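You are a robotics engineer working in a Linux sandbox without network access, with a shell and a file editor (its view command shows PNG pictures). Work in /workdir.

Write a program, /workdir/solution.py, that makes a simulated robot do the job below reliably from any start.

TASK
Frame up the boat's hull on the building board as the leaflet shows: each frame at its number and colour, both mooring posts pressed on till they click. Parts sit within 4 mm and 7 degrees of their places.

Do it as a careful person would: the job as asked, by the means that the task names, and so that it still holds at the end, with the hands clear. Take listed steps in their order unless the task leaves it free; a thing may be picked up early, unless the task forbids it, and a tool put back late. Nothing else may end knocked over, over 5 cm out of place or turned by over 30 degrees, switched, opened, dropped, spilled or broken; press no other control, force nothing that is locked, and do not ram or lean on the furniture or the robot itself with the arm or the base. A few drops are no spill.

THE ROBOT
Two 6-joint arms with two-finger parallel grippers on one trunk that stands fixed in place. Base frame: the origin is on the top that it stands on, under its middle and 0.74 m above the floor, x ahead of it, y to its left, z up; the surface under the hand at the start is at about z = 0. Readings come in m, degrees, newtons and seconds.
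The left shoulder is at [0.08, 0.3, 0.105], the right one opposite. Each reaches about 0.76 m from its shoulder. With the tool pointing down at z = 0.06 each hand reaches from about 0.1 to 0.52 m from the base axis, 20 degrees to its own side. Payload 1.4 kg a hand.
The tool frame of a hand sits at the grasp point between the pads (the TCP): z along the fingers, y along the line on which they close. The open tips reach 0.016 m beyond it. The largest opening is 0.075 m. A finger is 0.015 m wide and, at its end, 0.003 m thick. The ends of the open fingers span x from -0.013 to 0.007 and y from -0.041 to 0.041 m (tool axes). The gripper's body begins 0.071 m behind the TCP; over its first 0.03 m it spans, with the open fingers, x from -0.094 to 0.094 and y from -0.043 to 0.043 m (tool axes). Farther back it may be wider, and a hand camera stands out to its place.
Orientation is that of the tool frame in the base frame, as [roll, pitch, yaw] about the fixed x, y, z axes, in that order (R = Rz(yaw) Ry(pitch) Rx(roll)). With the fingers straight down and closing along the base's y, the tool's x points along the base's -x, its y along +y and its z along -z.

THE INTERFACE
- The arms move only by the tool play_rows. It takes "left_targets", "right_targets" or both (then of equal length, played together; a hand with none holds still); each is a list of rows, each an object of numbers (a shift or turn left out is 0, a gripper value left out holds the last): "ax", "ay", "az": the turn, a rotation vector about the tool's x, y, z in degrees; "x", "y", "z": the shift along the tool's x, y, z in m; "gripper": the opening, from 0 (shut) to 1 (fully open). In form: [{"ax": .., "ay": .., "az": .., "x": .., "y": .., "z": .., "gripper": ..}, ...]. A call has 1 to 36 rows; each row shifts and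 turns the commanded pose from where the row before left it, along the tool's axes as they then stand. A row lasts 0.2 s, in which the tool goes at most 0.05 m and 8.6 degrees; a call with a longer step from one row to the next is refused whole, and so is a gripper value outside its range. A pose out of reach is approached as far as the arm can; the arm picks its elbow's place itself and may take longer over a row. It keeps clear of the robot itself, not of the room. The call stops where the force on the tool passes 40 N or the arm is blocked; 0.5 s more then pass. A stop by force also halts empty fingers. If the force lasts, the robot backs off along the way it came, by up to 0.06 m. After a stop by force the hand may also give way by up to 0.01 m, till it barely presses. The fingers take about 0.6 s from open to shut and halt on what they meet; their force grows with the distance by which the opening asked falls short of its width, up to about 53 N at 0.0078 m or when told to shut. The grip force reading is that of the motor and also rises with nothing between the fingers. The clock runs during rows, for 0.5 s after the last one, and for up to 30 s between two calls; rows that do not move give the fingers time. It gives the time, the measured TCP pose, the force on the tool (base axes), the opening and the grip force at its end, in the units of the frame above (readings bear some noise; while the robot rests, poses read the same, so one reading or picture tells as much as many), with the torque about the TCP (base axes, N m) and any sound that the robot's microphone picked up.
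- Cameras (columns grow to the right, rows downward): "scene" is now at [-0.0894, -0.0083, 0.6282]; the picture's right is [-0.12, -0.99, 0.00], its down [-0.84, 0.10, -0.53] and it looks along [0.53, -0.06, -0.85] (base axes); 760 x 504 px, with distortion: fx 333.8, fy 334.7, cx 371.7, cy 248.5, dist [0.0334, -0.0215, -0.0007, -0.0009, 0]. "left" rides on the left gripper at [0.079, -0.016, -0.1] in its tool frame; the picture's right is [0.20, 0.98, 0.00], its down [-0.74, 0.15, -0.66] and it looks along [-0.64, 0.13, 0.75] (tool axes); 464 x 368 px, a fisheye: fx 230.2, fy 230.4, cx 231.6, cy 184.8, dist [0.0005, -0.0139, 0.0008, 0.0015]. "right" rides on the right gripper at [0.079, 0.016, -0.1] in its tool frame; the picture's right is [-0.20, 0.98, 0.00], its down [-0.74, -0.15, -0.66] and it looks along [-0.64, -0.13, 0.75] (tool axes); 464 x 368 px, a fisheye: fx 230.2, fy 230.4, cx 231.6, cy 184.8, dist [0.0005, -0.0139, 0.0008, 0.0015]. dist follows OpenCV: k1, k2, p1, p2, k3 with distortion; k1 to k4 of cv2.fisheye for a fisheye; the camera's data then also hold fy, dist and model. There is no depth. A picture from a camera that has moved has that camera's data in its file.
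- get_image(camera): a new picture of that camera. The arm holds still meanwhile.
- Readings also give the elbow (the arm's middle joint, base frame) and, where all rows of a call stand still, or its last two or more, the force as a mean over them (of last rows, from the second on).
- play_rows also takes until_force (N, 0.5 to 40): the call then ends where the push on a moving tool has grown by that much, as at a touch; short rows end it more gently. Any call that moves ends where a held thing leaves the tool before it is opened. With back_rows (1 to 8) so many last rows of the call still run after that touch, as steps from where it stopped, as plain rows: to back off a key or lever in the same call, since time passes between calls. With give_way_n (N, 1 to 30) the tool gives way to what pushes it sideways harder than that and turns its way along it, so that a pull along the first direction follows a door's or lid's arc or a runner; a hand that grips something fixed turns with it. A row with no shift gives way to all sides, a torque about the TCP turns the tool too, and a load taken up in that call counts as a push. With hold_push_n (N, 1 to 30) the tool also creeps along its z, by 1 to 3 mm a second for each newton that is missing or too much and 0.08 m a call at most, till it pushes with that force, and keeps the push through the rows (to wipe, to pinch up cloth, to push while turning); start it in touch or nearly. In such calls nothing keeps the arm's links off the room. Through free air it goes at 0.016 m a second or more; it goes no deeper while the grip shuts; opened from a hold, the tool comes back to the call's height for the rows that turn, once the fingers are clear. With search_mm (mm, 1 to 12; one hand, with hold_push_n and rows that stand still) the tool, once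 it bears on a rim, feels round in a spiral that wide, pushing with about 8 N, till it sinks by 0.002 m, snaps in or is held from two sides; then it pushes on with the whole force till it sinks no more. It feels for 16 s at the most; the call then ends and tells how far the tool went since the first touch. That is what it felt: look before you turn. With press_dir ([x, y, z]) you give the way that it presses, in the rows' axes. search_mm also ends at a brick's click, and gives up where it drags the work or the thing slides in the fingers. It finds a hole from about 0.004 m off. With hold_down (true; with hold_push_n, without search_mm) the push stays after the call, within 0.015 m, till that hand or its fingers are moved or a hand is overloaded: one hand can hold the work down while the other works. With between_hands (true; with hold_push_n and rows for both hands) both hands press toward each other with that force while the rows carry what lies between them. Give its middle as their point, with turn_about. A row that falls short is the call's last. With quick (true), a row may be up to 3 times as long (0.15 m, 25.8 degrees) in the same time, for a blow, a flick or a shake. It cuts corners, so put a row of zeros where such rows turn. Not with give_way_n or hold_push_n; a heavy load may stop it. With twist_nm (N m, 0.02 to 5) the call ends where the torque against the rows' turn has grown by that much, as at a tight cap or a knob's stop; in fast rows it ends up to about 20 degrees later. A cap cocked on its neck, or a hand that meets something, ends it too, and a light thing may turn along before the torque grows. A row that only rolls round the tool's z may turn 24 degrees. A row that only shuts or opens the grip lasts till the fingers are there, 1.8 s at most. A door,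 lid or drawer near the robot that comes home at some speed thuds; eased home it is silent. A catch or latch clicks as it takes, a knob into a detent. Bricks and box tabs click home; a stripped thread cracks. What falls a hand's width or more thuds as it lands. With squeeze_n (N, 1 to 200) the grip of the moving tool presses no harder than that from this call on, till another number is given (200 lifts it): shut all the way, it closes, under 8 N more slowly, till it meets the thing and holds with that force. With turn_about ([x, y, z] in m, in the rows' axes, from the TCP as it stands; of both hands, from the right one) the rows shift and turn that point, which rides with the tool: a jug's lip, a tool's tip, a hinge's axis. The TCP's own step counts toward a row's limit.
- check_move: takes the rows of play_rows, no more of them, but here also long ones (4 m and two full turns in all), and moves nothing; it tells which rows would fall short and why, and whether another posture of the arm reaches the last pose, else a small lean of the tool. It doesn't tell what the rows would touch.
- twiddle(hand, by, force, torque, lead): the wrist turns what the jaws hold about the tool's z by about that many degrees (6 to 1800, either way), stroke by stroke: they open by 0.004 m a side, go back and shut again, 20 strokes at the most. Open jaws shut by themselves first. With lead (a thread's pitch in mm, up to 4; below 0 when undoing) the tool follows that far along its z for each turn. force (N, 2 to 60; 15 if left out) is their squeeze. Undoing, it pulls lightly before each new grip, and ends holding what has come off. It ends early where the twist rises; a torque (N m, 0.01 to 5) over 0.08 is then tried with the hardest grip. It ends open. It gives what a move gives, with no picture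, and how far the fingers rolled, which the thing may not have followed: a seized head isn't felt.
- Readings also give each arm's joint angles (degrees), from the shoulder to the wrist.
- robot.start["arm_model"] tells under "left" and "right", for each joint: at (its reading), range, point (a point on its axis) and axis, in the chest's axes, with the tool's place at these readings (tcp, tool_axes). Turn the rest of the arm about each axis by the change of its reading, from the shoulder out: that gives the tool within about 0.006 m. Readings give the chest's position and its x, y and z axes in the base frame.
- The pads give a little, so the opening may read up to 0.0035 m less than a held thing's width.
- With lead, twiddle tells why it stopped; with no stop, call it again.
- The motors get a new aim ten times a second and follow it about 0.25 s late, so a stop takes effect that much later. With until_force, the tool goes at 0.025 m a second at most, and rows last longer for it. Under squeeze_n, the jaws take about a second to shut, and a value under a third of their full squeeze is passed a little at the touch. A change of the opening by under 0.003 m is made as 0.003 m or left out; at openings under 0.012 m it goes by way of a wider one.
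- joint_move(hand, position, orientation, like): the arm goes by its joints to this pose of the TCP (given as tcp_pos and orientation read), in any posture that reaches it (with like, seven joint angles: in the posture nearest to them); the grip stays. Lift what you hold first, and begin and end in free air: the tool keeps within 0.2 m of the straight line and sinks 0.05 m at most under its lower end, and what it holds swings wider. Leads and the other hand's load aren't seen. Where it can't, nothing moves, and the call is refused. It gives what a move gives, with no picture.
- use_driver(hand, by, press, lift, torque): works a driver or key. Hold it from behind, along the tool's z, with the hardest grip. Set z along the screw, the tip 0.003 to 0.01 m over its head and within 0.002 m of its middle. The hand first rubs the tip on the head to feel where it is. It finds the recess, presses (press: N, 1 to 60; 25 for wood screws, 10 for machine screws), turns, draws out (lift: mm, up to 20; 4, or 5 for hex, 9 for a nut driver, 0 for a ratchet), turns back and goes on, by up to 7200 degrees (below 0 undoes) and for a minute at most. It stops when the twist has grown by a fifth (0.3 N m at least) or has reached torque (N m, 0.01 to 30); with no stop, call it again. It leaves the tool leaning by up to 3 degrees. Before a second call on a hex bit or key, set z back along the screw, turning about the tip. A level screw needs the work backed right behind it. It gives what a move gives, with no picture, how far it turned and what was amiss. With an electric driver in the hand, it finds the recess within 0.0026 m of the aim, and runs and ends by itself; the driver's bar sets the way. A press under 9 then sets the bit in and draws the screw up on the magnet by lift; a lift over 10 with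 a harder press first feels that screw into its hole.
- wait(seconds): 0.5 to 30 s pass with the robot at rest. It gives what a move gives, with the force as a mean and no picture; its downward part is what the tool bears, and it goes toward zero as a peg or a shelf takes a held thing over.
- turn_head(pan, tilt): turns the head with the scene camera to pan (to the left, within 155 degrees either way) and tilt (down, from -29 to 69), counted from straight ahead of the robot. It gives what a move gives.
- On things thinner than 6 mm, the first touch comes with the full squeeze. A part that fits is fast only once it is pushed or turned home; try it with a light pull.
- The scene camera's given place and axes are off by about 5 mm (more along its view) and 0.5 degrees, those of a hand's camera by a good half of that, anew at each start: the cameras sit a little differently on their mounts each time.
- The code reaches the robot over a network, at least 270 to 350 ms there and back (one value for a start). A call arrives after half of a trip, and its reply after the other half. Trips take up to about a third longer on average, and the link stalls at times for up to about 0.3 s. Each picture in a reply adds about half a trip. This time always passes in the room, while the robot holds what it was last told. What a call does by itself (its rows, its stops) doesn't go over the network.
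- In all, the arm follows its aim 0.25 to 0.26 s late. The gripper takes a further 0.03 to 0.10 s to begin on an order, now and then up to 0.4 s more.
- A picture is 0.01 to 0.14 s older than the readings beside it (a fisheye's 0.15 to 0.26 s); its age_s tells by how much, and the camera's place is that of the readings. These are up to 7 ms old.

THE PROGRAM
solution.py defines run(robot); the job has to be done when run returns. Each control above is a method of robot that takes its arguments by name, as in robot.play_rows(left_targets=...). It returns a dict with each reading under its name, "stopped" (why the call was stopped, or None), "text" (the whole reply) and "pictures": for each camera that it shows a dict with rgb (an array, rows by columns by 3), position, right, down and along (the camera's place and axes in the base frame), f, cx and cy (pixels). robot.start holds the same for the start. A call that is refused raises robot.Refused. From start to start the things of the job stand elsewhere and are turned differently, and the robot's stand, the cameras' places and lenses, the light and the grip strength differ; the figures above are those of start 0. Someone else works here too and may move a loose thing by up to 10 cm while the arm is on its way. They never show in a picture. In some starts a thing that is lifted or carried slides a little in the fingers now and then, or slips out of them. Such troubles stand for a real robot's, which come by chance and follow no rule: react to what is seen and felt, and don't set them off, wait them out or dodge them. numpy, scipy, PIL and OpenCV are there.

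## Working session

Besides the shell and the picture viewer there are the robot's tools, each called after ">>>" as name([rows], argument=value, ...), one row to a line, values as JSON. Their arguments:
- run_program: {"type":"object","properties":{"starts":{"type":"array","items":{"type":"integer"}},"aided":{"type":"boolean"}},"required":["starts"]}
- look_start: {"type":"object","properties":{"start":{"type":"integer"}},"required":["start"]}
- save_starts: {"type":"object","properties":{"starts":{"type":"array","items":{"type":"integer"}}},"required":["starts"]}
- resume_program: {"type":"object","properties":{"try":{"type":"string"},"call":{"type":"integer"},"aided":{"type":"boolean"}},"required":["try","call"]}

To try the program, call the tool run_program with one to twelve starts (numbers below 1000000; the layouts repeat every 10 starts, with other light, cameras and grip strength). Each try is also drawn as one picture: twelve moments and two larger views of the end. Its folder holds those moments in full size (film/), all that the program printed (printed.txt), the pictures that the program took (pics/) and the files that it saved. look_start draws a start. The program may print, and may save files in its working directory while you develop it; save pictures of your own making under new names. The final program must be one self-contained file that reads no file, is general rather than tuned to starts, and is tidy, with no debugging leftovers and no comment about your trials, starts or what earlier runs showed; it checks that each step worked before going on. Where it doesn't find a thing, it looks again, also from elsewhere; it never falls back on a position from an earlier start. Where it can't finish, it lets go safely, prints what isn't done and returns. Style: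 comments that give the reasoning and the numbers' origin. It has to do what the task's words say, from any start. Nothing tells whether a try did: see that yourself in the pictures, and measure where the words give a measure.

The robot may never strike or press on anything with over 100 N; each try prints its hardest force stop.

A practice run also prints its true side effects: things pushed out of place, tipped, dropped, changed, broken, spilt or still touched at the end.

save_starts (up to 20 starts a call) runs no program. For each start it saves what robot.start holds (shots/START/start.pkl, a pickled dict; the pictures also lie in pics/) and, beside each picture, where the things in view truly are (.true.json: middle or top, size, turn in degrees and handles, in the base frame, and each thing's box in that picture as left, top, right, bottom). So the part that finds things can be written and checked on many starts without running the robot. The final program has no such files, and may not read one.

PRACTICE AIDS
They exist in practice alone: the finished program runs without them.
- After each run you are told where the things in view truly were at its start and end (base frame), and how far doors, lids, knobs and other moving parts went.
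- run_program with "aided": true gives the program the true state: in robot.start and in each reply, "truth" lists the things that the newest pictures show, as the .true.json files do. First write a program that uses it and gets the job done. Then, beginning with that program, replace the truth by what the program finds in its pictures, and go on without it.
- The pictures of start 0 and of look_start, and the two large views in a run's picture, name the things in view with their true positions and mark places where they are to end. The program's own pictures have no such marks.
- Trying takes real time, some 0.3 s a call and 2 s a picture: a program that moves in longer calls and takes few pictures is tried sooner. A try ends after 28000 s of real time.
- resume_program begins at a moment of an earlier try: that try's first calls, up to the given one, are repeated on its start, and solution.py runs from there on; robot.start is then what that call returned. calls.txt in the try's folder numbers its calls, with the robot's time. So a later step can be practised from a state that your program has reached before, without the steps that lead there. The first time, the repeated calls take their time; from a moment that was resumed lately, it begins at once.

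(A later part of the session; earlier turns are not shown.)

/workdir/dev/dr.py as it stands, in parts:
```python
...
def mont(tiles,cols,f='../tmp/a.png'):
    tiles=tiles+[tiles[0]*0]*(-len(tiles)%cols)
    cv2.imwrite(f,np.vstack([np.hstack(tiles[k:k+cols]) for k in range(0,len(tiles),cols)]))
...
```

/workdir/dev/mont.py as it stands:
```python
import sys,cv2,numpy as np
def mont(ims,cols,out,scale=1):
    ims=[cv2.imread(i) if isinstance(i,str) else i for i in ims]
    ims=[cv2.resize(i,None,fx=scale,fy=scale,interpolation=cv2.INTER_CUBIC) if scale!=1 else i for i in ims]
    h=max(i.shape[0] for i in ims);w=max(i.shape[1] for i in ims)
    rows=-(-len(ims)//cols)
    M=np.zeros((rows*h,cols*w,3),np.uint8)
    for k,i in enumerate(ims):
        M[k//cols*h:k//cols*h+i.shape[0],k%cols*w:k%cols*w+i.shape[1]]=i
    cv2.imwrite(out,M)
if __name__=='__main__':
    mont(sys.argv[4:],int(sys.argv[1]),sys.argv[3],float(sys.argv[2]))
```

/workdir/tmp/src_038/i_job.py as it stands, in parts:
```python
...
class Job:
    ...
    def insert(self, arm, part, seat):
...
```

```bash
cd /workdir; for s in 113 3159; do echo == $s; grep -v -E 's (play_rows|get_image)$' runs/040_start$s/calls.txt | cut -c1-250; ls runs/040_start$s/pics | grep scene.png | tr '\n' ' '; ls runs/040_start$s/film | tr '\n' ' '; done; sed -n 700,760p src/i_job.py; cat dev/prep.py
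python3 - <<'E'
import sys,glob,cv2,numpy as np
sys.path.insert(0,'dev');from mont import mont
ims=[]
for s in (113,119,2043,3159,4271,5386,6497,7508):
    f=sorted(glob.glob(f'runs/040_start{s}/film/*.png'))[-1]
    im=cv2.imread(f)
    ims.append(cv2.resize(im[90:330,150:560],None,fx=1.3,fy=1.3,interpolation=cv2.INTER_CUBIC))
    ps=sorted(glob.glob(f'runs/040_start{s}/pics/*.png'),key=lambda p:int(p.split('/')[-1].split('_')[0]))
    ims.append(cv2.imread(ps[-1]))
    cv2.putText(ims[-1],str(s),(5,25),0,0.8,(0,255,255),2)
mont(ims,4,'tmp/a.png',1)
E
```

```text
== 113
3 14.5 s turn_head
369 722.9 s turn_head
598 1167.6 s turn_head
000_scene.png 006_scene.png 418_scene.png 655_scene.png 00_0s.png 01_54s.png 02_107s.png 03_156s.png 04_244s.png 05_389s.png 06_595s.png 07_762s.png 08_947s.png 09_1110s.png 10_1366s.png 11_1687s.png == 3159
3 14.2 s turn_head
377 771.2 s turn_head
379 774.3 s turn_head
381 777.9 s turn_head
386 787.1 s turn_head
000_scene.png 006_scene.png 426_scene.png 428_scene.png 430_scene.png 435_scene.png 00_0s.png 01_55s.png 02_96s.png 03_164s.png 04_235s.png 05_367s.png 06_508s.png 07_745s.png 08_778s.png 09_923s.png 10_1077s.png 11_1307s.png 
    def clear_hands(self, _):
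        for arm in sorted(self.arms, key=lambda arm: not arm.held):
            if arm.held:
                self.set_down(arm)
            self.park(arm)

    def build(self):
        if not self.persist(self.prepare, len(PANS), lambda: True):
            return
        for group in self.steps:
            while parts := [part for part in group if not part.done]:
                if not self.persist(lambda _: self.advance(parts), 16, lambda: any(part.done for part in parts)):
                    return


def run(robot):
    job = Job(robot)
    job.build()
    job.persist(job.clear_hands, 3, lambda: True)
    missing = [part.name for part in job.parts if not part.done]
    print("Not done: " + ", ".join(missing) if missing else "The hull is framed up and both posts have clicked.")
# prep.py RUN LASTPIC : replay a clean run's pictures through the dev build (tmp/devsol.py); the arms are taken to follow their commands
import sys,os,glob,pickle,json,cv2,numpy as np
os.system("cd /workdir; (echo \"import os; os.environ['OPENBLAS_NUM_THREADS']='1'\"; cat src/*.py dev/harness.py) > tmp/devsol.py")
sys.path.insert(0,'/workdir/tmp');import devsol as S
from scipy.spatial.transform import Rotation as R
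d=glob.glob('/workdir/runs/*'+sys.argv[1])[-1];last=int(sys.argv[2]);n=d.split('start')[-1]
out='/workdir/runs/999_replay'+n;os.makedirs(out,exist_ok=True);os.chdir(out)
for f in glob.glob('log.txt')+glob.glob('L/*'):os.remove(f)
pics=[f for f in sorted(glob.glob(d+'/pics/*.png'),key=lambda f:int(f.split('/')[-1].split('_')[0])) if 0<int(f.split('/')[-1].split('_')[0])<=last]
class Done(BaseException):pass
class Fake:
    start=pickle.load(open('/workdir/shots/%s/start.pkl'%n,'rb'))
    class Refused(Exception):pass
    def __init__(s):
        s.r={k:v for k,v in s.start.items() if k!='pictures'};s.r['text']='';s.r['stopped']=None;s.k=0
    def turn_head(s,**kw):return s.r
    def play_rows(s,**kw):
        s.r=dict(s.r,text='')
        for side in('left','right'):
            T=S.pose(*np.array(s.r[side+'_tcp_pos'])*1000,*R.from_euler('xyz',s.r[side+'_orientation'],degrees=True).as_rotvec(degrees=True))
            for row in kw.get(side+'_targets',[]):
                T=T@S.pose(*[row[k]*1000 for k in 'xyz'],row['ax'],row['ay'],row['az'])
                if 'gripper' in row: s.r[side+'_width']=row['gripper']*0.075 or (job.errand.width-0.9)/1000*(sys._getframe(2).f_code.co_name=='grip')
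            if sys._getframe(2).f_code.co_name=='press': s.r['text']='snap'
            s.r[side+'_tcp_pos']=T[:3,3]/1000;s.r[side+'_orientation']=R.from_matrix(T[:3,:3]).as_euler('xyz',degrees=True)
        return s.r
    def get_image(s,camera):
        if s.k>=len(pics):raise Done
        f=pics[s.k];s.k+=1
        if camera not in f.split('/')[-1]:print('diverged',f,camera);raise Done
        S.DEV['calls']=int(f.split('/')[-1].split('_')[0])
        return dict(s.r,pictures={camera:dict(json.load(open(f[:-4]+'.json')),rgb=cv2.imread(f)[...,::-1])})
def ck(job):
    with open('state_%d.pkl'%job.robot.k,'wb') as f:
        r=job.robot;job.robot=None
        for a in job.arms:a.robot=None
        S.Pk(f).dump((job,r.r,r.k,S.DEV['looks']));job.robot=r
        for a in job.arms:a.robot=r
S.checkpoint=ck;S.print=lambda *a:None;cv2.setNumThreads(1)
robot=Fake()
if len(sys.argv)>3:
    job,robot.r,robot.k,S.DEV['looks']=S.Un(open('state_%s.pkl'%sys.argv[3],'rb')).load();job.robot=robot;S.DEV['resumed']=True
    for a in job.arms:a.robot=robot
else: job=S.Job(robot)
try:job.build()
except Done:pass
```

View /workdir/tmp/a.png

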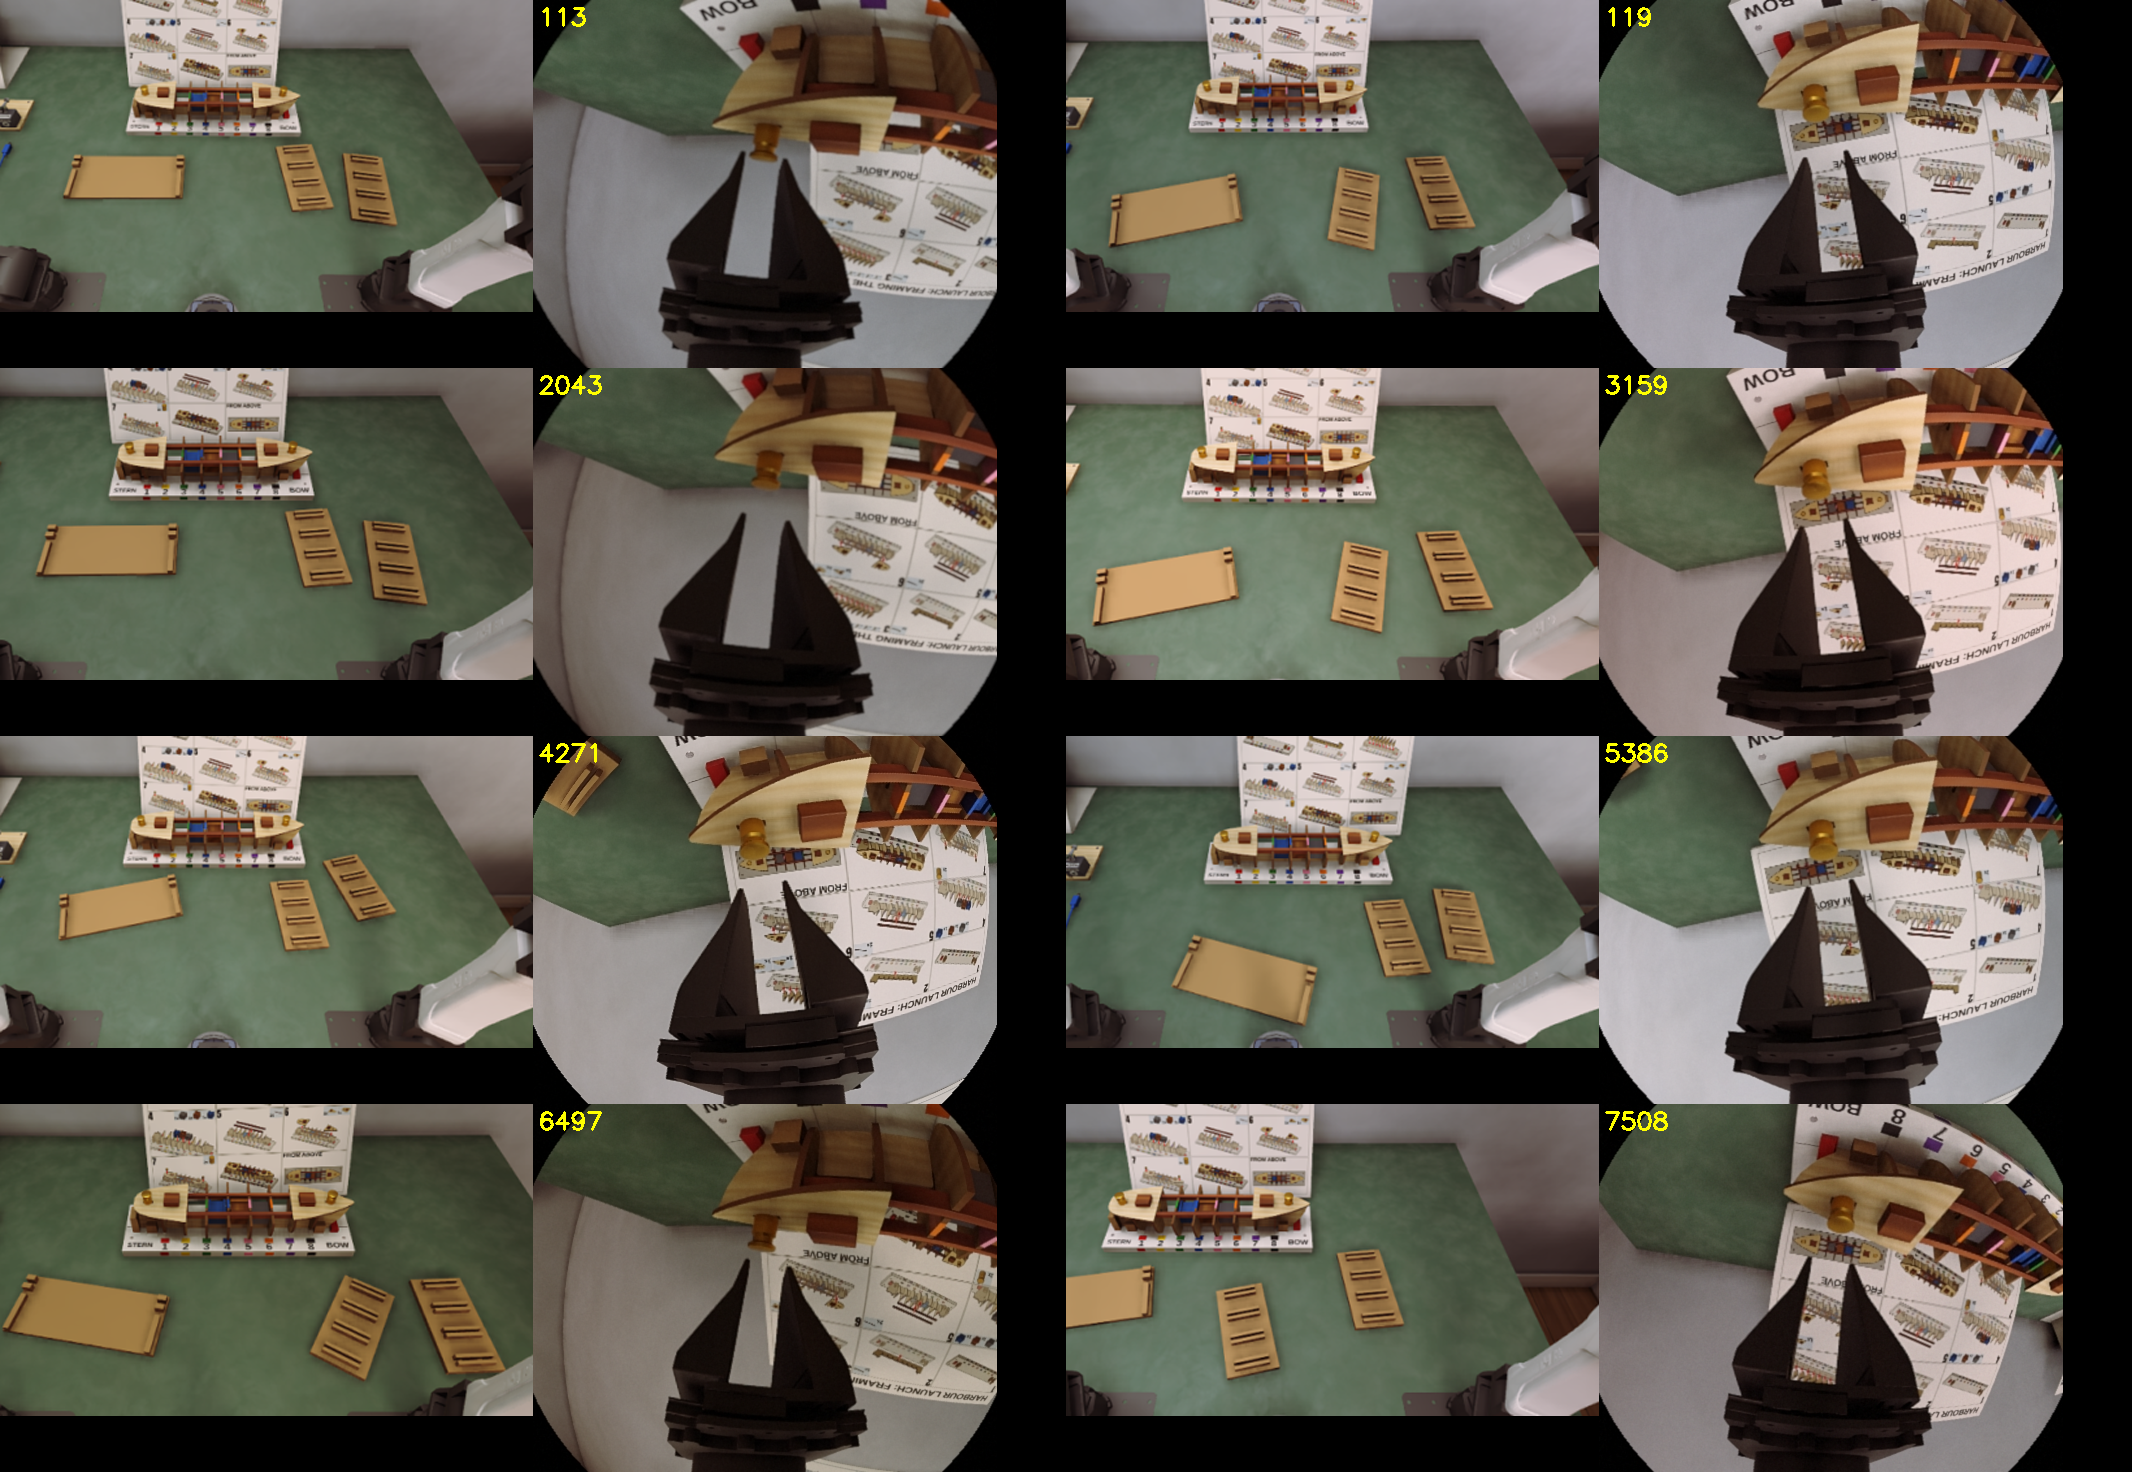

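```bash
cd /workdir && P=runs/040_start3159/pics; Q=runs/040_start113/pics; python3 dev/mont.py 3 1 tmp/a.png $P/006_scene.png $P/426_scene.png $P/428_scene.png $P/430_scene.png $P/435_scene.png $Q/006_scene.png $Q/418_scene.png $Q/655_scene.png; ls $P | grep png | awk -F_ '$1>410 && $1<470' | tr '\n' ' '; echo; ls $Q | grep png | awk -F_ '$1>400 && $1<700' | tr '\n' ' '; sed -n '/^class Search/,$p' src/f_find.py
```

```text
414_right.png 419_left.png 421_left.png 426_scene.png 428_scene.png 430_scene.png 435_scene.png 440_right.png 442_right.png 444_right.png 446_right.png 451_right.png 453_right.png 456_right.png 458_right.png 461_right.png 463_right.png 
407_left.png 412_right.png 418_scene.png 423_right.png 425_right.png 427_right.png 429_right.png 434_right.png 436_right.png 439_right.png 441_right.png 444_right.png 446_right.png 453_right.png 455_right.png 457_right.png 459_right.png 465_right.png 467_right.png 469_right.png 471_right.png 474_right.png 476_right.png 483_right.png 486_right.png 488_right.png 490_right.png 495_right.png 497_right.png 499_right.png 501_right.png 503_right.png 505_right.png 507_right.png 513_right.png 518_left.png 520_left.png 522_left.png 527_left.png 529_left.png 531_left.png 533_left.png 535_left.png 537_left.png 539_left.png 542_left.png 548_left.png 552_right.png 554_right.png 556_right.png 558_right.png 563_right.png 565_right.png 567_right.png 570_right.png 572_right.png 575_right.png 580_right.png 584_left.png 586_left.png 588_left.png 593_left.png 596_left.png 598_left.png 600_left.png 603_left.png 605_left.png 607_left.png 609_left.png 611_left.png 614_left.png 619_left.png 621_left.png 624_left.png 626_left.png 631_left.png 633_left.png 635_left.png 637_left.png 639_left.png 641_left.png 643_left.png 651_left.png 655_scene.png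 660_left.png 662_left.png 664_left.png 669_left.png 671_left.png 673_left.png 675_left.png 677_left.png 679_left.png 681_left.png 683_left.png 686_left.png 688_left.png 690_left.png 692_left.png 694_left.png 696_left.png 698_left.png class Search:
    """A picture's colours, balanced on the green table, and the things already known in it."""

    def __init__(self, view):
        self.view, self.eye = view, view.node.world()[:3, 3]
        self.pixels = np.stack(np.meshgrid(*map(np.arange, view.size)), -1)
        self.rays = view.rays(self.pixels)
        logs = np.log(view.smooth + 10)
        table, some = PAINT_LOG[TABLE], logs[self.rays[..., 2] < -0.5][::5]
        for width in (0.12, 0.08, 0.05, 0.05):  # the commonest hue near green is the table's
            weight = np.exp(-0.5 * (((hue_of(some) - hue_of(table)) / width) ** 2).sum(-1))
            table = weight @ some / weight.sum()
        self.logs = logs - (table - PAINT_LOG[TABLE]).astype(np.float32)
        self.maps = np.stack([self.likeness(self.logs, paint) for paint in range(len(PAINTS))])
        self.maps[:, ~view.inside(self.pixels, 1)] = 0
        self.known, self.taken = [], np.zeros(view.size[::-1], bool)

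    @staticmethod
    def likeness(logs, paint):
        """0 to 1.  Shade darkens a face by up to two thirds and takes some of its colour."""
        wanted = hue_of(PAINT_LOG[paint])
        hue = np.linalg.norm(hue_of(logs) - wanted, axis=-1) / (0.1 + 0.17 * norm(wanted))
        light = logs.mean(-1) - PAINT_LOG[paint].mean()
        light /= np.where(light > 0, 0.5, 0.45 if paint == PAINT_INDEX["white"] else 0.8)
        return (1 / (1 + 0.25 * (hue ** 2 + light ** 2) ** 2)).astype(np.float32)

    def claim(self, bodies):
        self.known += bodies
        self.taken |= (cast(self.eye, self.rays.reshape(-1, 3), bodies)[2] > 0).reshape(self.taken.shape)

    def slide(self, root, bodies, reach):
        """The best score of the silhouette as it slides over the table, and the pose for it."""
        corners = self.view.project(np.vstack([apply(body.world(), body.shape.corners) for body in bodies]))
        low, high = corners.min(0), corners.max(0)
        pitch = max(1.0, np.sqrt((high - low).prod() / 1200))
        grid = np.stack(np.meshgrid(*[np.arange(a - 3 * pitch, b + 3 * pitch, pitch) for a, b in zip(low, high)]), -1)
        rays = self.view.rays(grid.reshape(-1, 2))
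        paint = cast(self.eye, rays, bodies)[1]
        own = (paint != TABLE).reshape(grid.shape[:2])
        rim = (grown(own, 5) > grown(own, 2)).ravel()
        counts = np.bincount(paint)[paint]
        weight = np.where(paint != TABLE, counts ** -0.3, 0)  # small patches of another colour tell much
        weight = 0.65 * weight / max(weight.sum(), 1e-9) + 0.35 * rim / max(rim.sum(), 1)
        used = np.nonzero(weight)[0]
        steps = np.linspace(-reach, reach, 11)
        shifts = np.stack([*np.meshgrid(steps, steps), np.zeros((11, 11))], -1).reshape(-1, 3)
        middle = apply(bodies[0].world(), bodies[0].shape.corners.mean(0))
        moved = grid.reshape(-1, 2)[used] + (self.view.project(middle + shifts) - self.view.project(middle))[:, None]
        x, y = np.moveaxis(np.rint(moved).astype(int).clip(0, self.view.size - 1), -1, 0)
        scores = np.where(self.taken[y, x], 0.45, self.maps[paint[used], y, x]) @ weight[used]
        return scores.max(), shifted(root.local, shifts[scores.argmax()])

    def patches(self, likeness, size, height, count):
        """Places within the arms' reach where a likeness stands out from its surroundings."""
        x, y = np.meshgrid(np.arange(-40.0, 760, 3), np.arange(-800.0, 800, 3))
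        places = np.stack([x, y, np.full(x.shape, height)], -1)
        pixels = self.view.project(places)
        seen = self.view.sample(pixels, likeness * ~self.taken) * self.view.inside(pixels, 1)
        rating = cv2.GaussianBlur(seen, (0, 0), size / 12) - 0.8 * cv2.GaussianBlur(seen, (0, 0), size / 4)
        rating[(np.hypot(x - 80, np.abs(y) - 300) > 660) | (x < 40)] = -1
        for _ in range(count):
            best = np.unravel_index(rating.argmax(), rating.shape)
            yield places[best] * [1, 1, 0]
            rating[np.hypot(x - x[best], y - y[best]) < size * 0.7] = -1

    def locate(self, root, bodies, paint, period=360, count=5):
        """Put `root`, which carries the bodies, where they show best; returns the score (0 to 1)."""
        root.local = np.eye(4)
        corners = np.vstack([apply(body.world(), body.shape.corners) for body in bodies])
        middle, extent = (corners.min(0) + corners.max(0)) / 2, np.ptp(corners, axis=0)
        size, pitch = np.sqrt(extent[:2].prod()), np.clip(2400 / extent[:2].max(), 8, 20)
        centring, results = pose(-middle[0], -middle[1]), []

        def best_of(poses, reach):
            tried = []
            for root.local in poses:
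                tried.append(self.slide(root, bodies, reach))
            return max(tried, key=lambda result: result[0])

        for place in self.patches(self.maps[PAINT_INDEX[paint]], size, middle[2], count):
            results.append(best_of([pose(*place, az=yaw) @ centring for yaw in np.arange(0, period, pitch)], size / 3))
        results = sorted(results, key=lambda result: -result[0])[:3]
        if period == 360:  # only details tell the two ends of a long thing apart
            results.append((0, results[0][1] @ inv(centring) @ pose(az=180) @ centring))
        for k, (_, rough) in enumerate(results):
            turns = [0] if period == 1 else np.linspace(-0.6, 0.6, 5) * pitch
            _, rough = best_of([rough @ inv(centring) @ pose(az=yaw) @ centring for yaw in turns], size / 10)
            root.expect(rough, on_table(4, pitch / 3))
            shown = fit([self.view], bodies, bodies + self.known, [root], reach=6).support(*bodies)[0]
            results[k] = (self.slide(root, bodies, 1)[0] * (0.5 + 0.5 * shown), root.local)
        score, found = max(results, key=lambda result: result[0])
        root.expect(found)
        return score

    def colour_at(self, points):
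        return np.median(self.view.sample(self.view.project(points)[None], self.logs)[0], 0)

    def strange(self):
        """The pixels that show neither the table nor anything known."""
        greenish = np.linalg.norm(hue_of(self.logs) - hue_of(PAINT_LOG[TABLE]), axis=-1) < 0.17
        return ~greenish * (1 - grown(self.taken, 7))

    def on_cells(self, mask):
        return self.view.sample(self.view.project(CELLS), mask.astype(np.float32)) > 0.5

    def news(self, paint, old):
        """The likeness of a fallen part: its paint, or less surely anything strange, away from the `old` places."""
        x, y = np.rint(self.view.project(old)).astype(int).clip(0, self.view.size - 1).T
        before = np.zeros_like(self.taken)
        before[y, x] = True
        return np.maximum(self.maps[paint], np.float32(0.6) * self.strange()) * (1 - grown(before, 9))

    def clutter(self):
        """Masks, over the table's cells, of whatever else lies there and of the tall white cards."""
        low = cv2.morphologyEx(self.strange(), cv2.MORPH_OPEN, np.ones((3, 3)))
        white = cv2.blur(self.maps[PAINT_INDEX["white"]] * (1 - grown(self.taken, 7)), (25, 25)) > 0.45
        tall = cv2.morphologyEx(low, cv2.MORPH_OPEN, np.ones((15, 15))) * grown(white * low, 21)
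        robot = (CELLS[..., 0] < 110) | (np.hypot(CELLS[..., 0] - 60, np.abs(CELLS[..., 1]) - 320) < 110)
        return self.on_cells(low) & ~robot, self.on_cells(tall) & (CELLS[..., 0] > 300)  # nearer white is the robot's own


def grown(mask, size):
    return cv2.dilate(mask.astype(np.uint8), np.ones((size, size)))


def on_table(shift, yaw):
    """The doubt of a thing that stands flat on something level."""
    return [shift, shift, 0.05, 0.03, 0.03, yaw]


CELL = 4.0
CELLS = np.stack([*np.meshgrid(np.arange(-100, 900, CELL), np.arange(-900, 900, CELL), indexing="ij"),
                  np.zeros((250, 450))], -1)


def skin(shape):
    """Points on a shape as seen along each axis, with that axis times their share of the area, and their paints."""
    extent, rows = shape.high - shape.low, []
    counts = np.ceil(extent / np.sqrt(extent.prod() / extent.min() / 120)).astype(int)
    for axis, sign in itertools.product(range(3), (1, -1)):
        cells = np.where(np.arange(3) == axis, 1, counts)
        grid = (np.stack(np.indices(cells), -1).reshape(-1, 3) + 0.5) / cells * extent + shape.low
        eye = shape.corners.mean(0) + sign * 1e4 * np.eye(3)[axis]
        depth, paints, owners = cast(eye, unit(grid - eye), [Node(np.eye(4), shape=shape)])
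        area = sign * np.eye(3)[axis] * extent.prod() / extent[axis] / cells.prod()
        rows += [(eye + ray * far, area, paint) for ray, far, paint, met in zip(unit(grid - eye), depth, paints, owners) if met]
    return map(np.array, zip(*rows))


class Hunt:
    """Finds a fallen part, however it lies, in a few close views of a place.

    A pose gains for each pixel whose colour it explains better than the known things do.
    The part may well have dropped into or onto one of the `seats`."""

    rng = np.random.default_rng(0)

    def __init__(self, views, part, room, place, seats):
        self.views, self.part, self.room, self.place = views, part, room, place
        self.last, self.layers, bodies = part.world(), [], room.bodies
        self.near = [body for body in bodies if body.shape.distance(apply(inv(body.world()), [place]), np.array([120.0])) < 120]
        self.free = [view.node.parent for view in views]
        for root in dict.fromkeys(body.chain()[-1] for body in self.near):
            if root.doubt is not None:
                root.expect(root.local, turned_doubt(root.local, on_table(4, 2.5)))
                self.free.append(root)
        if self.near:
            fit(views, self.near, bodies, self.free)
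        self.seats = [seat.world() for seat in seats if norm(apply(seat.world(), part.middle) - place) < 150]
        self.points, self.areas, paints = skin(part.shape)
        own, self.paints = np.unique(paints, return_inverse=True)
        self.areas *= np.bincount(self.paints)[self.paints, None] ** -0.3  # small patches tell much
        for view in views:
            search = Search(view)
            depth, paint, _ = (column.reshape(search.taken.shape) for column in
                               cast(search.eye, search.rays.reshape(-1, 3), bodies + view.fingers))
            explained = np.max([search.maps[k] * grown(paint == k, 5) for k in np.unique(paint)], 0)
            search.maps[PLY] = search.maps[[PLY, LIT_PLY]].max(0)
            self.layers.append((depth, np.log((search.maps[own] + 0.1) / (explained + 0.1))))
        # Heights of what the part may rest on, every 2 mm.
        grid, eye = np.insert(np.stack(np.indices((301, 301)), -1) * 2.0 - 300, 2, 0, -1), place * (1 - UP) + 1e4 * UP
        rays = unit(grid.reshape(-1, 3) - 1e4 * UP)
        self.heights = (1e4 + cast(eye, rays, bodies)[0] * rays[:, 2]).reshape(301, 301).clip(0)

    def gain(self, poses):
        total = 0
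        for view, (depth, gains) in zip(self.views, self.layers):
            seen = (inv(view.node.world()) @ poses).astype(np.float32)
            back = seen[:, :3, :3].transpose(0, 2, 1)
            points = self.points.astype(np.float32) @ back + seen[:, None, :3, 3]
            far = np.sqrt(np.einsum("nki,nki->nk", points, points))
            size = -np.einsum("nki,nki->nk", self.areas.astype(np.float32) @ back, points) / far
            x, y = np.moveaxis(np.rint(view.lens(points)).astype(int).clip(0, view.size - 1), -1, 0)
            total += (gains[self.paints, y, x] * size.clip(0) * (far < depth[y, x] + 3)).sum(1)
        x, y, _ = (poses[:, :3, :3] @ self.part.middle + poses[:, :3, 3]).T
        return total * (self.room.gap(1, x, y) > 0)  # the leaflet shows the same parts

    def rested(self, poses):
        """The same poses, raised or lowered till the part rests on something."""
        points = self.points @ poses[:, :3, :3].transpose(0, 2, 1) + poses[:, None, :3, 3]
        x, y = np.moveaxis(np.rint((points - self.place)[..., :2] / 2 + 150).astype(int).clip(0, 300), -1, 0)
        poses[:, 2, 3] += (self.heights[x, y] - points[..., 2]).max(1)
        return poses

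    def scattered(self, poses, shifts, angles, level):
        """The poses, moved and turned at random about the part's middle; `level` ones only turn about the vertical."""
        turns = self.rng.normal(size=(len(poses), 3)) * angles * (UP if level else 1)
        middles = poses[:, :3, :3] @ self.part.middle + poses[:, :3, 3] + self.rng.normal(size=(len(poses), 3)) * shifts
        result = poses.copy()
        result[:, :3, :3] = Rotation.from_rotvec(turns, degrees=True).as_matrix() @ poses[:, :3, :3]
        result[:, :3, 3] = middles - result[:, :3, :3] @ self.part.middle
        return self.rested(result) if level else result

    def guesses(self, face, count=6000):
        """The two likeliest poses on a face, or on none: the best of many random ones climb by ever smaller steps."""
        part, level = self.part, face is not None
        start = pose(az=yaw_of(self.last)) @ face if level else self.last
        start = shifted(start, self.place - apply(start, part.middle))
        poses = self.scattered(np.tile(start, (count, 1, 1)), self.rng.uniform(8, 50, (count, 1)),
                               self.rng.choice([7, 40, 150], (count, 1)), level)
        if not level:  # it may have stayed in a seat, or toppled from it about either axis
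            spreads = np.array([[3, 3, 3, 4, 4, 3], [20, 5, 2, 3, 45, 4], [5, 20, 2, 45, 3, 4]])
            nearby = [seat @ pose(*step) for seat in self.seats for step in np.vstack(self.rng.normal(size=(800, 3, 6)) * spreads)]
            poses = np.array([*self.rested(poses), *nearby])
        gains = np.concatenate([self.gain(some) for some in np.array_split(poses, len(poses) // 1000)])
        for size, kept in zip(np.geomspace(8, 1, 16), np.geomspace(100 if level else 250, 20, 16).astype(int)):
            poses = poses[np.argsort(-gains)[:kept]]
            sizes = np.tile(np.linspace(0, size, 12), kept)[:, None]
            tries = self.scattered(np.repeat(poses, 12, 0), sizes, sizes * 70 / part.radius, level)
            table = self.gain(tries).reshape(kept, 12)
            poses, gains = tries.reshape(kept, 12, 4, 4)[np.arange(kept), table.argmax(1)], table.max(1)
        best, *others = poses[np.argsort(-gains)]
        return [best] + [other for other in others if part.distance_between(best, other) > 8][:1]

    def best(self):
        """Put the part where it shows best; returns the share of its edges that show there."""
        part, results, start = self.part, [], saved(self.free)
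        swing, guesses = 200 / part.radius, [(1, False, seat) for seat in self.seats]
        # Most things that fall a short way stay upright.
        for odds, face in [(1, part.faces[0])] + [(0.85, face) for face in part.faces[1:]] + [(0.8, None)]:
            guesses += [(odds, face is not None, guess) for guess in self.guesses(face)]
        for odds, level, guess in guesses:
            restore(start)
            part.expect(guess, turned_doubt(guess, [3, 3, 0.7, 1, 1, swing]) if level else [3] * 3 + [swing] * 3)
            result = fit(self.views, [part] + self.near, self.room.bodies + [part], [part] + self.free, 7)
            share, count = result.support(part)
            # A thing at rest neither hangs in the air nor sinks into another; and colours alone can deceive.
            gap = min([apply(part.local, part.shape.points)[:, 2].min(), *map(self.gap_to, self.near)])
            odds *= (1 if share > 0.62 else 0.05) / (1 + (gap / 5) ** 4)
            results.append((odds * share ** 1.5 * self.gain(part.local[None])[0], share * (count > 30), saved(result.free)))
            log("      hunt", part.name, results[-1][0], share, count, apply(part.local, part.middle), np.arccos(part.local[2, 2].clip(-1, 1)) / DEG, gap)
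        _, share, state = max(results, key=lambda result: result[0])
        restore(state)
        return share

    def gap_to(self, body):
        points = apply(inv(body.world()) @ self.part.local, self.part.shape.points)
        return body.shape.distance(points, np.full(len(points), 30.0)).min()

    def bearer(self):
        """What the part rests on or leans against, or None if it lies on the bare table; it is then set level."""
        part = self.part
        for body in self.near:
            if self.gap_to(body) < 3:
                return body.chain()[-1]
        axis = max([*part.local[:3, :3].T, *-part.local[:3, :3].T], key=lambda axis: axis[2])
        if axis[2] > 0.9992:  # within 2.3 degrees
            part.local = pose(*part.centre(), *np.cross(axis, UP) / DEG) @ shifted(part.local, -part.centre())
        part.local = shifted(part.local, -UP * apply(part.local, part.shape.points)[:, 2].min())
        return None


def turned_doubt(local, spreads):
    """The doubt of a node, given its six standard deviations along the room's axes."""
    axes = block_diag(local[:3, :3], local[:3, :3])
    return axes.T @ np.diag(np.square(spreads)) @ axes
```

View /workdir/tmp/a.png

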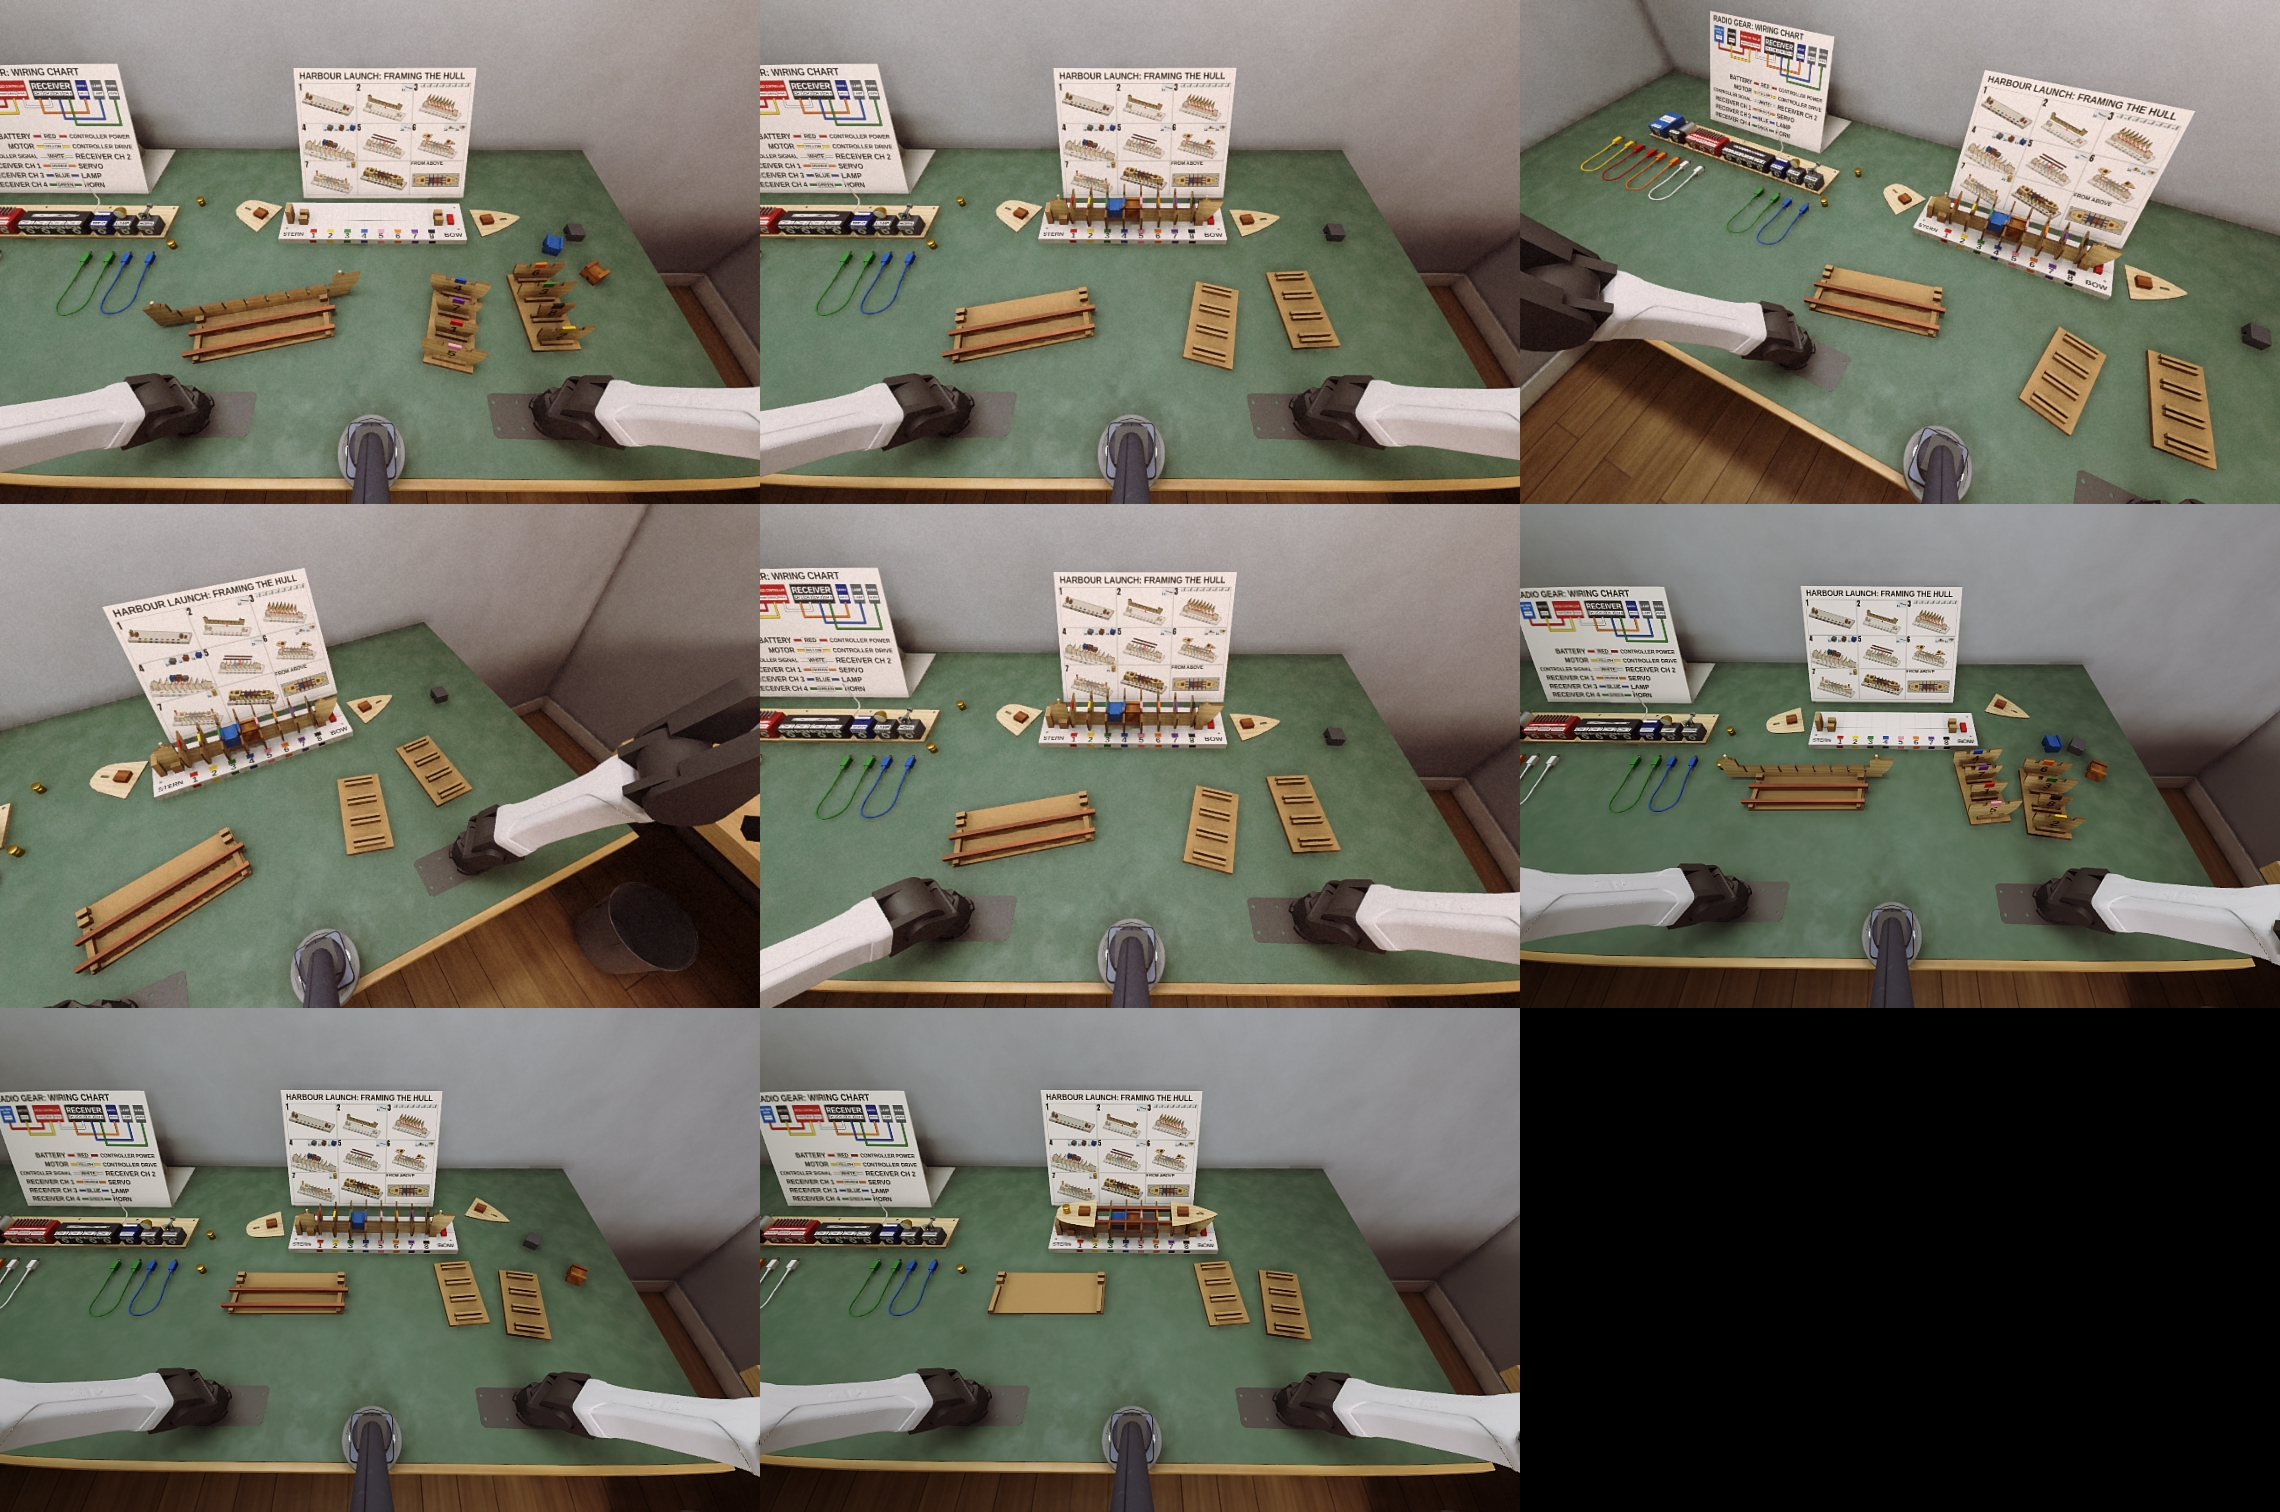

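>>> save_starts(starts=[113,3159,119,2043])

```text
shots/113: start.pkl, pics/000_scene.true.json, pics/000_right.true.json, pics/000_left.true.json
shots/3159: start.pkl, pics/000_scene.true.json, pics/000_right.true.json, pics/000_left.true.json
shots/119: start.pkl, pics/000_scene.true.json, pics/000_right.true.json, pics/000_left.true.json
shots/2043: start.pkl, pics/000_scene.true.json, pics/000_right.true.json, pics/000_left.true.json
```

```bash
cd /workdir && (timeout 500 python3 dev/prep.py 040_start3159 450 > tmp/r3159.txt 2>&1 &  sleep 3; timeout 500 python3 dev/prep.py 040_start113 900 > tmp/r113.txt 2>&1 & wait); cat tmp/r3159.txt tmp/r113.txt | tail; grep -n -E 'found|survey|MISHAP|HUNT|PLAN' runs/999_replay3159/log.txt | cut -c1-170 | tail -50; echo; grep -n -E 'found|survey|MISHAP|HUNT|PLAN' runs/999_replay113/log.txt | cut -c1-170| tail -50
Q=runs/040_start113/pics; python3 dev/mont.py 8 0.6 tmp/a.png $(ls $Q/*_left.png $Q/*_right.png | awk -F'pics/' '{split($2,a,"_"); if (a[1]+0>655) print}' | sort -t/ -k4 -n | awk 'NR%2==1')
```

```text
diverged /workdir/runs/040_start3159/pics/103_left.png right
diverged /workdir/runs/040_start113/pics/204_left.png right
1:0 #6 L0 survey [0.76 0.76 0.65 0.61] [6 0 2 4 7 3 5 1] [490.2 -1.7 0.0 0.0 -0.0 -90.4]
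2:0 #6 L0 found afterdeck 0.85 [545.3 322.1 -119.4]
3:0 #6 L0 found foredeck 0.81 [508.4 -332.5 -80.6]
4:0 #6 L0 found servo bed 0.78 [415.3 -421.1 68.3]
5:0 #6 L0 found motor bed 0.79 [336.0 -486.2 118.3]
6:0 #6 L0 found ballast saddle 0.60 [66.6 -220.9 -1.2]
7:0 #6 L0 found first post 0.75 [563.7 445.3 -0.2]
8:0 #6 L0 found second post 0.70 [421.3 468.9 0.1]
21:0 #29 L14 PLAN keel right home 35 [-1.4 0.0 24.9] 1.18
50:0 #66 L26 PLAN frame 3 right stop 35 [0.0 7.6 46.9] 12.01
74:0 #98 L35 PLAN frame 3 right home 40 [0.0 -6.6 47.1] 2.67

1:0 #6 L0 survey [0.80 0.80 0.71 0.64] [5 3 1 7 4 0 6 2] [484.5 -3.2 -0.0 -0.0 0.0 -90.7]
2:0 #6 L0 found afterdeck 0.87 [511.7 321.4 -74.2]
3:0 #6 L0 found foredeck 0.84 [561.2 -350.1 -122.6]
4:0 #6 L0 found servo bed 0.78 [432.3 -410.3 92.3]
5:0 #6 L0 found motor bed 0.83 [347.2 -488.8 60.6]
6:0 #6 L0 found ballast saddle 0.89 [426.1 -472.5 53.9]
7:0 #6 L0 found first post 0.71 [479.8 430.4 0.2]
8:0 #6 L0 found second post 0.54 [371.2 420.0 0.2]
21:0 #29 L14 PLAN keel left home 35 [1.4 0.0 24.9] 1.20
46:0 #65 L24 PLAN frame 2 left home 60 [0.0 14.9 47.1] 17.80
67:0 #92 L35 PLAN frame 3 right stop 25 [0.0 -6.1 46.4] 11.99
```

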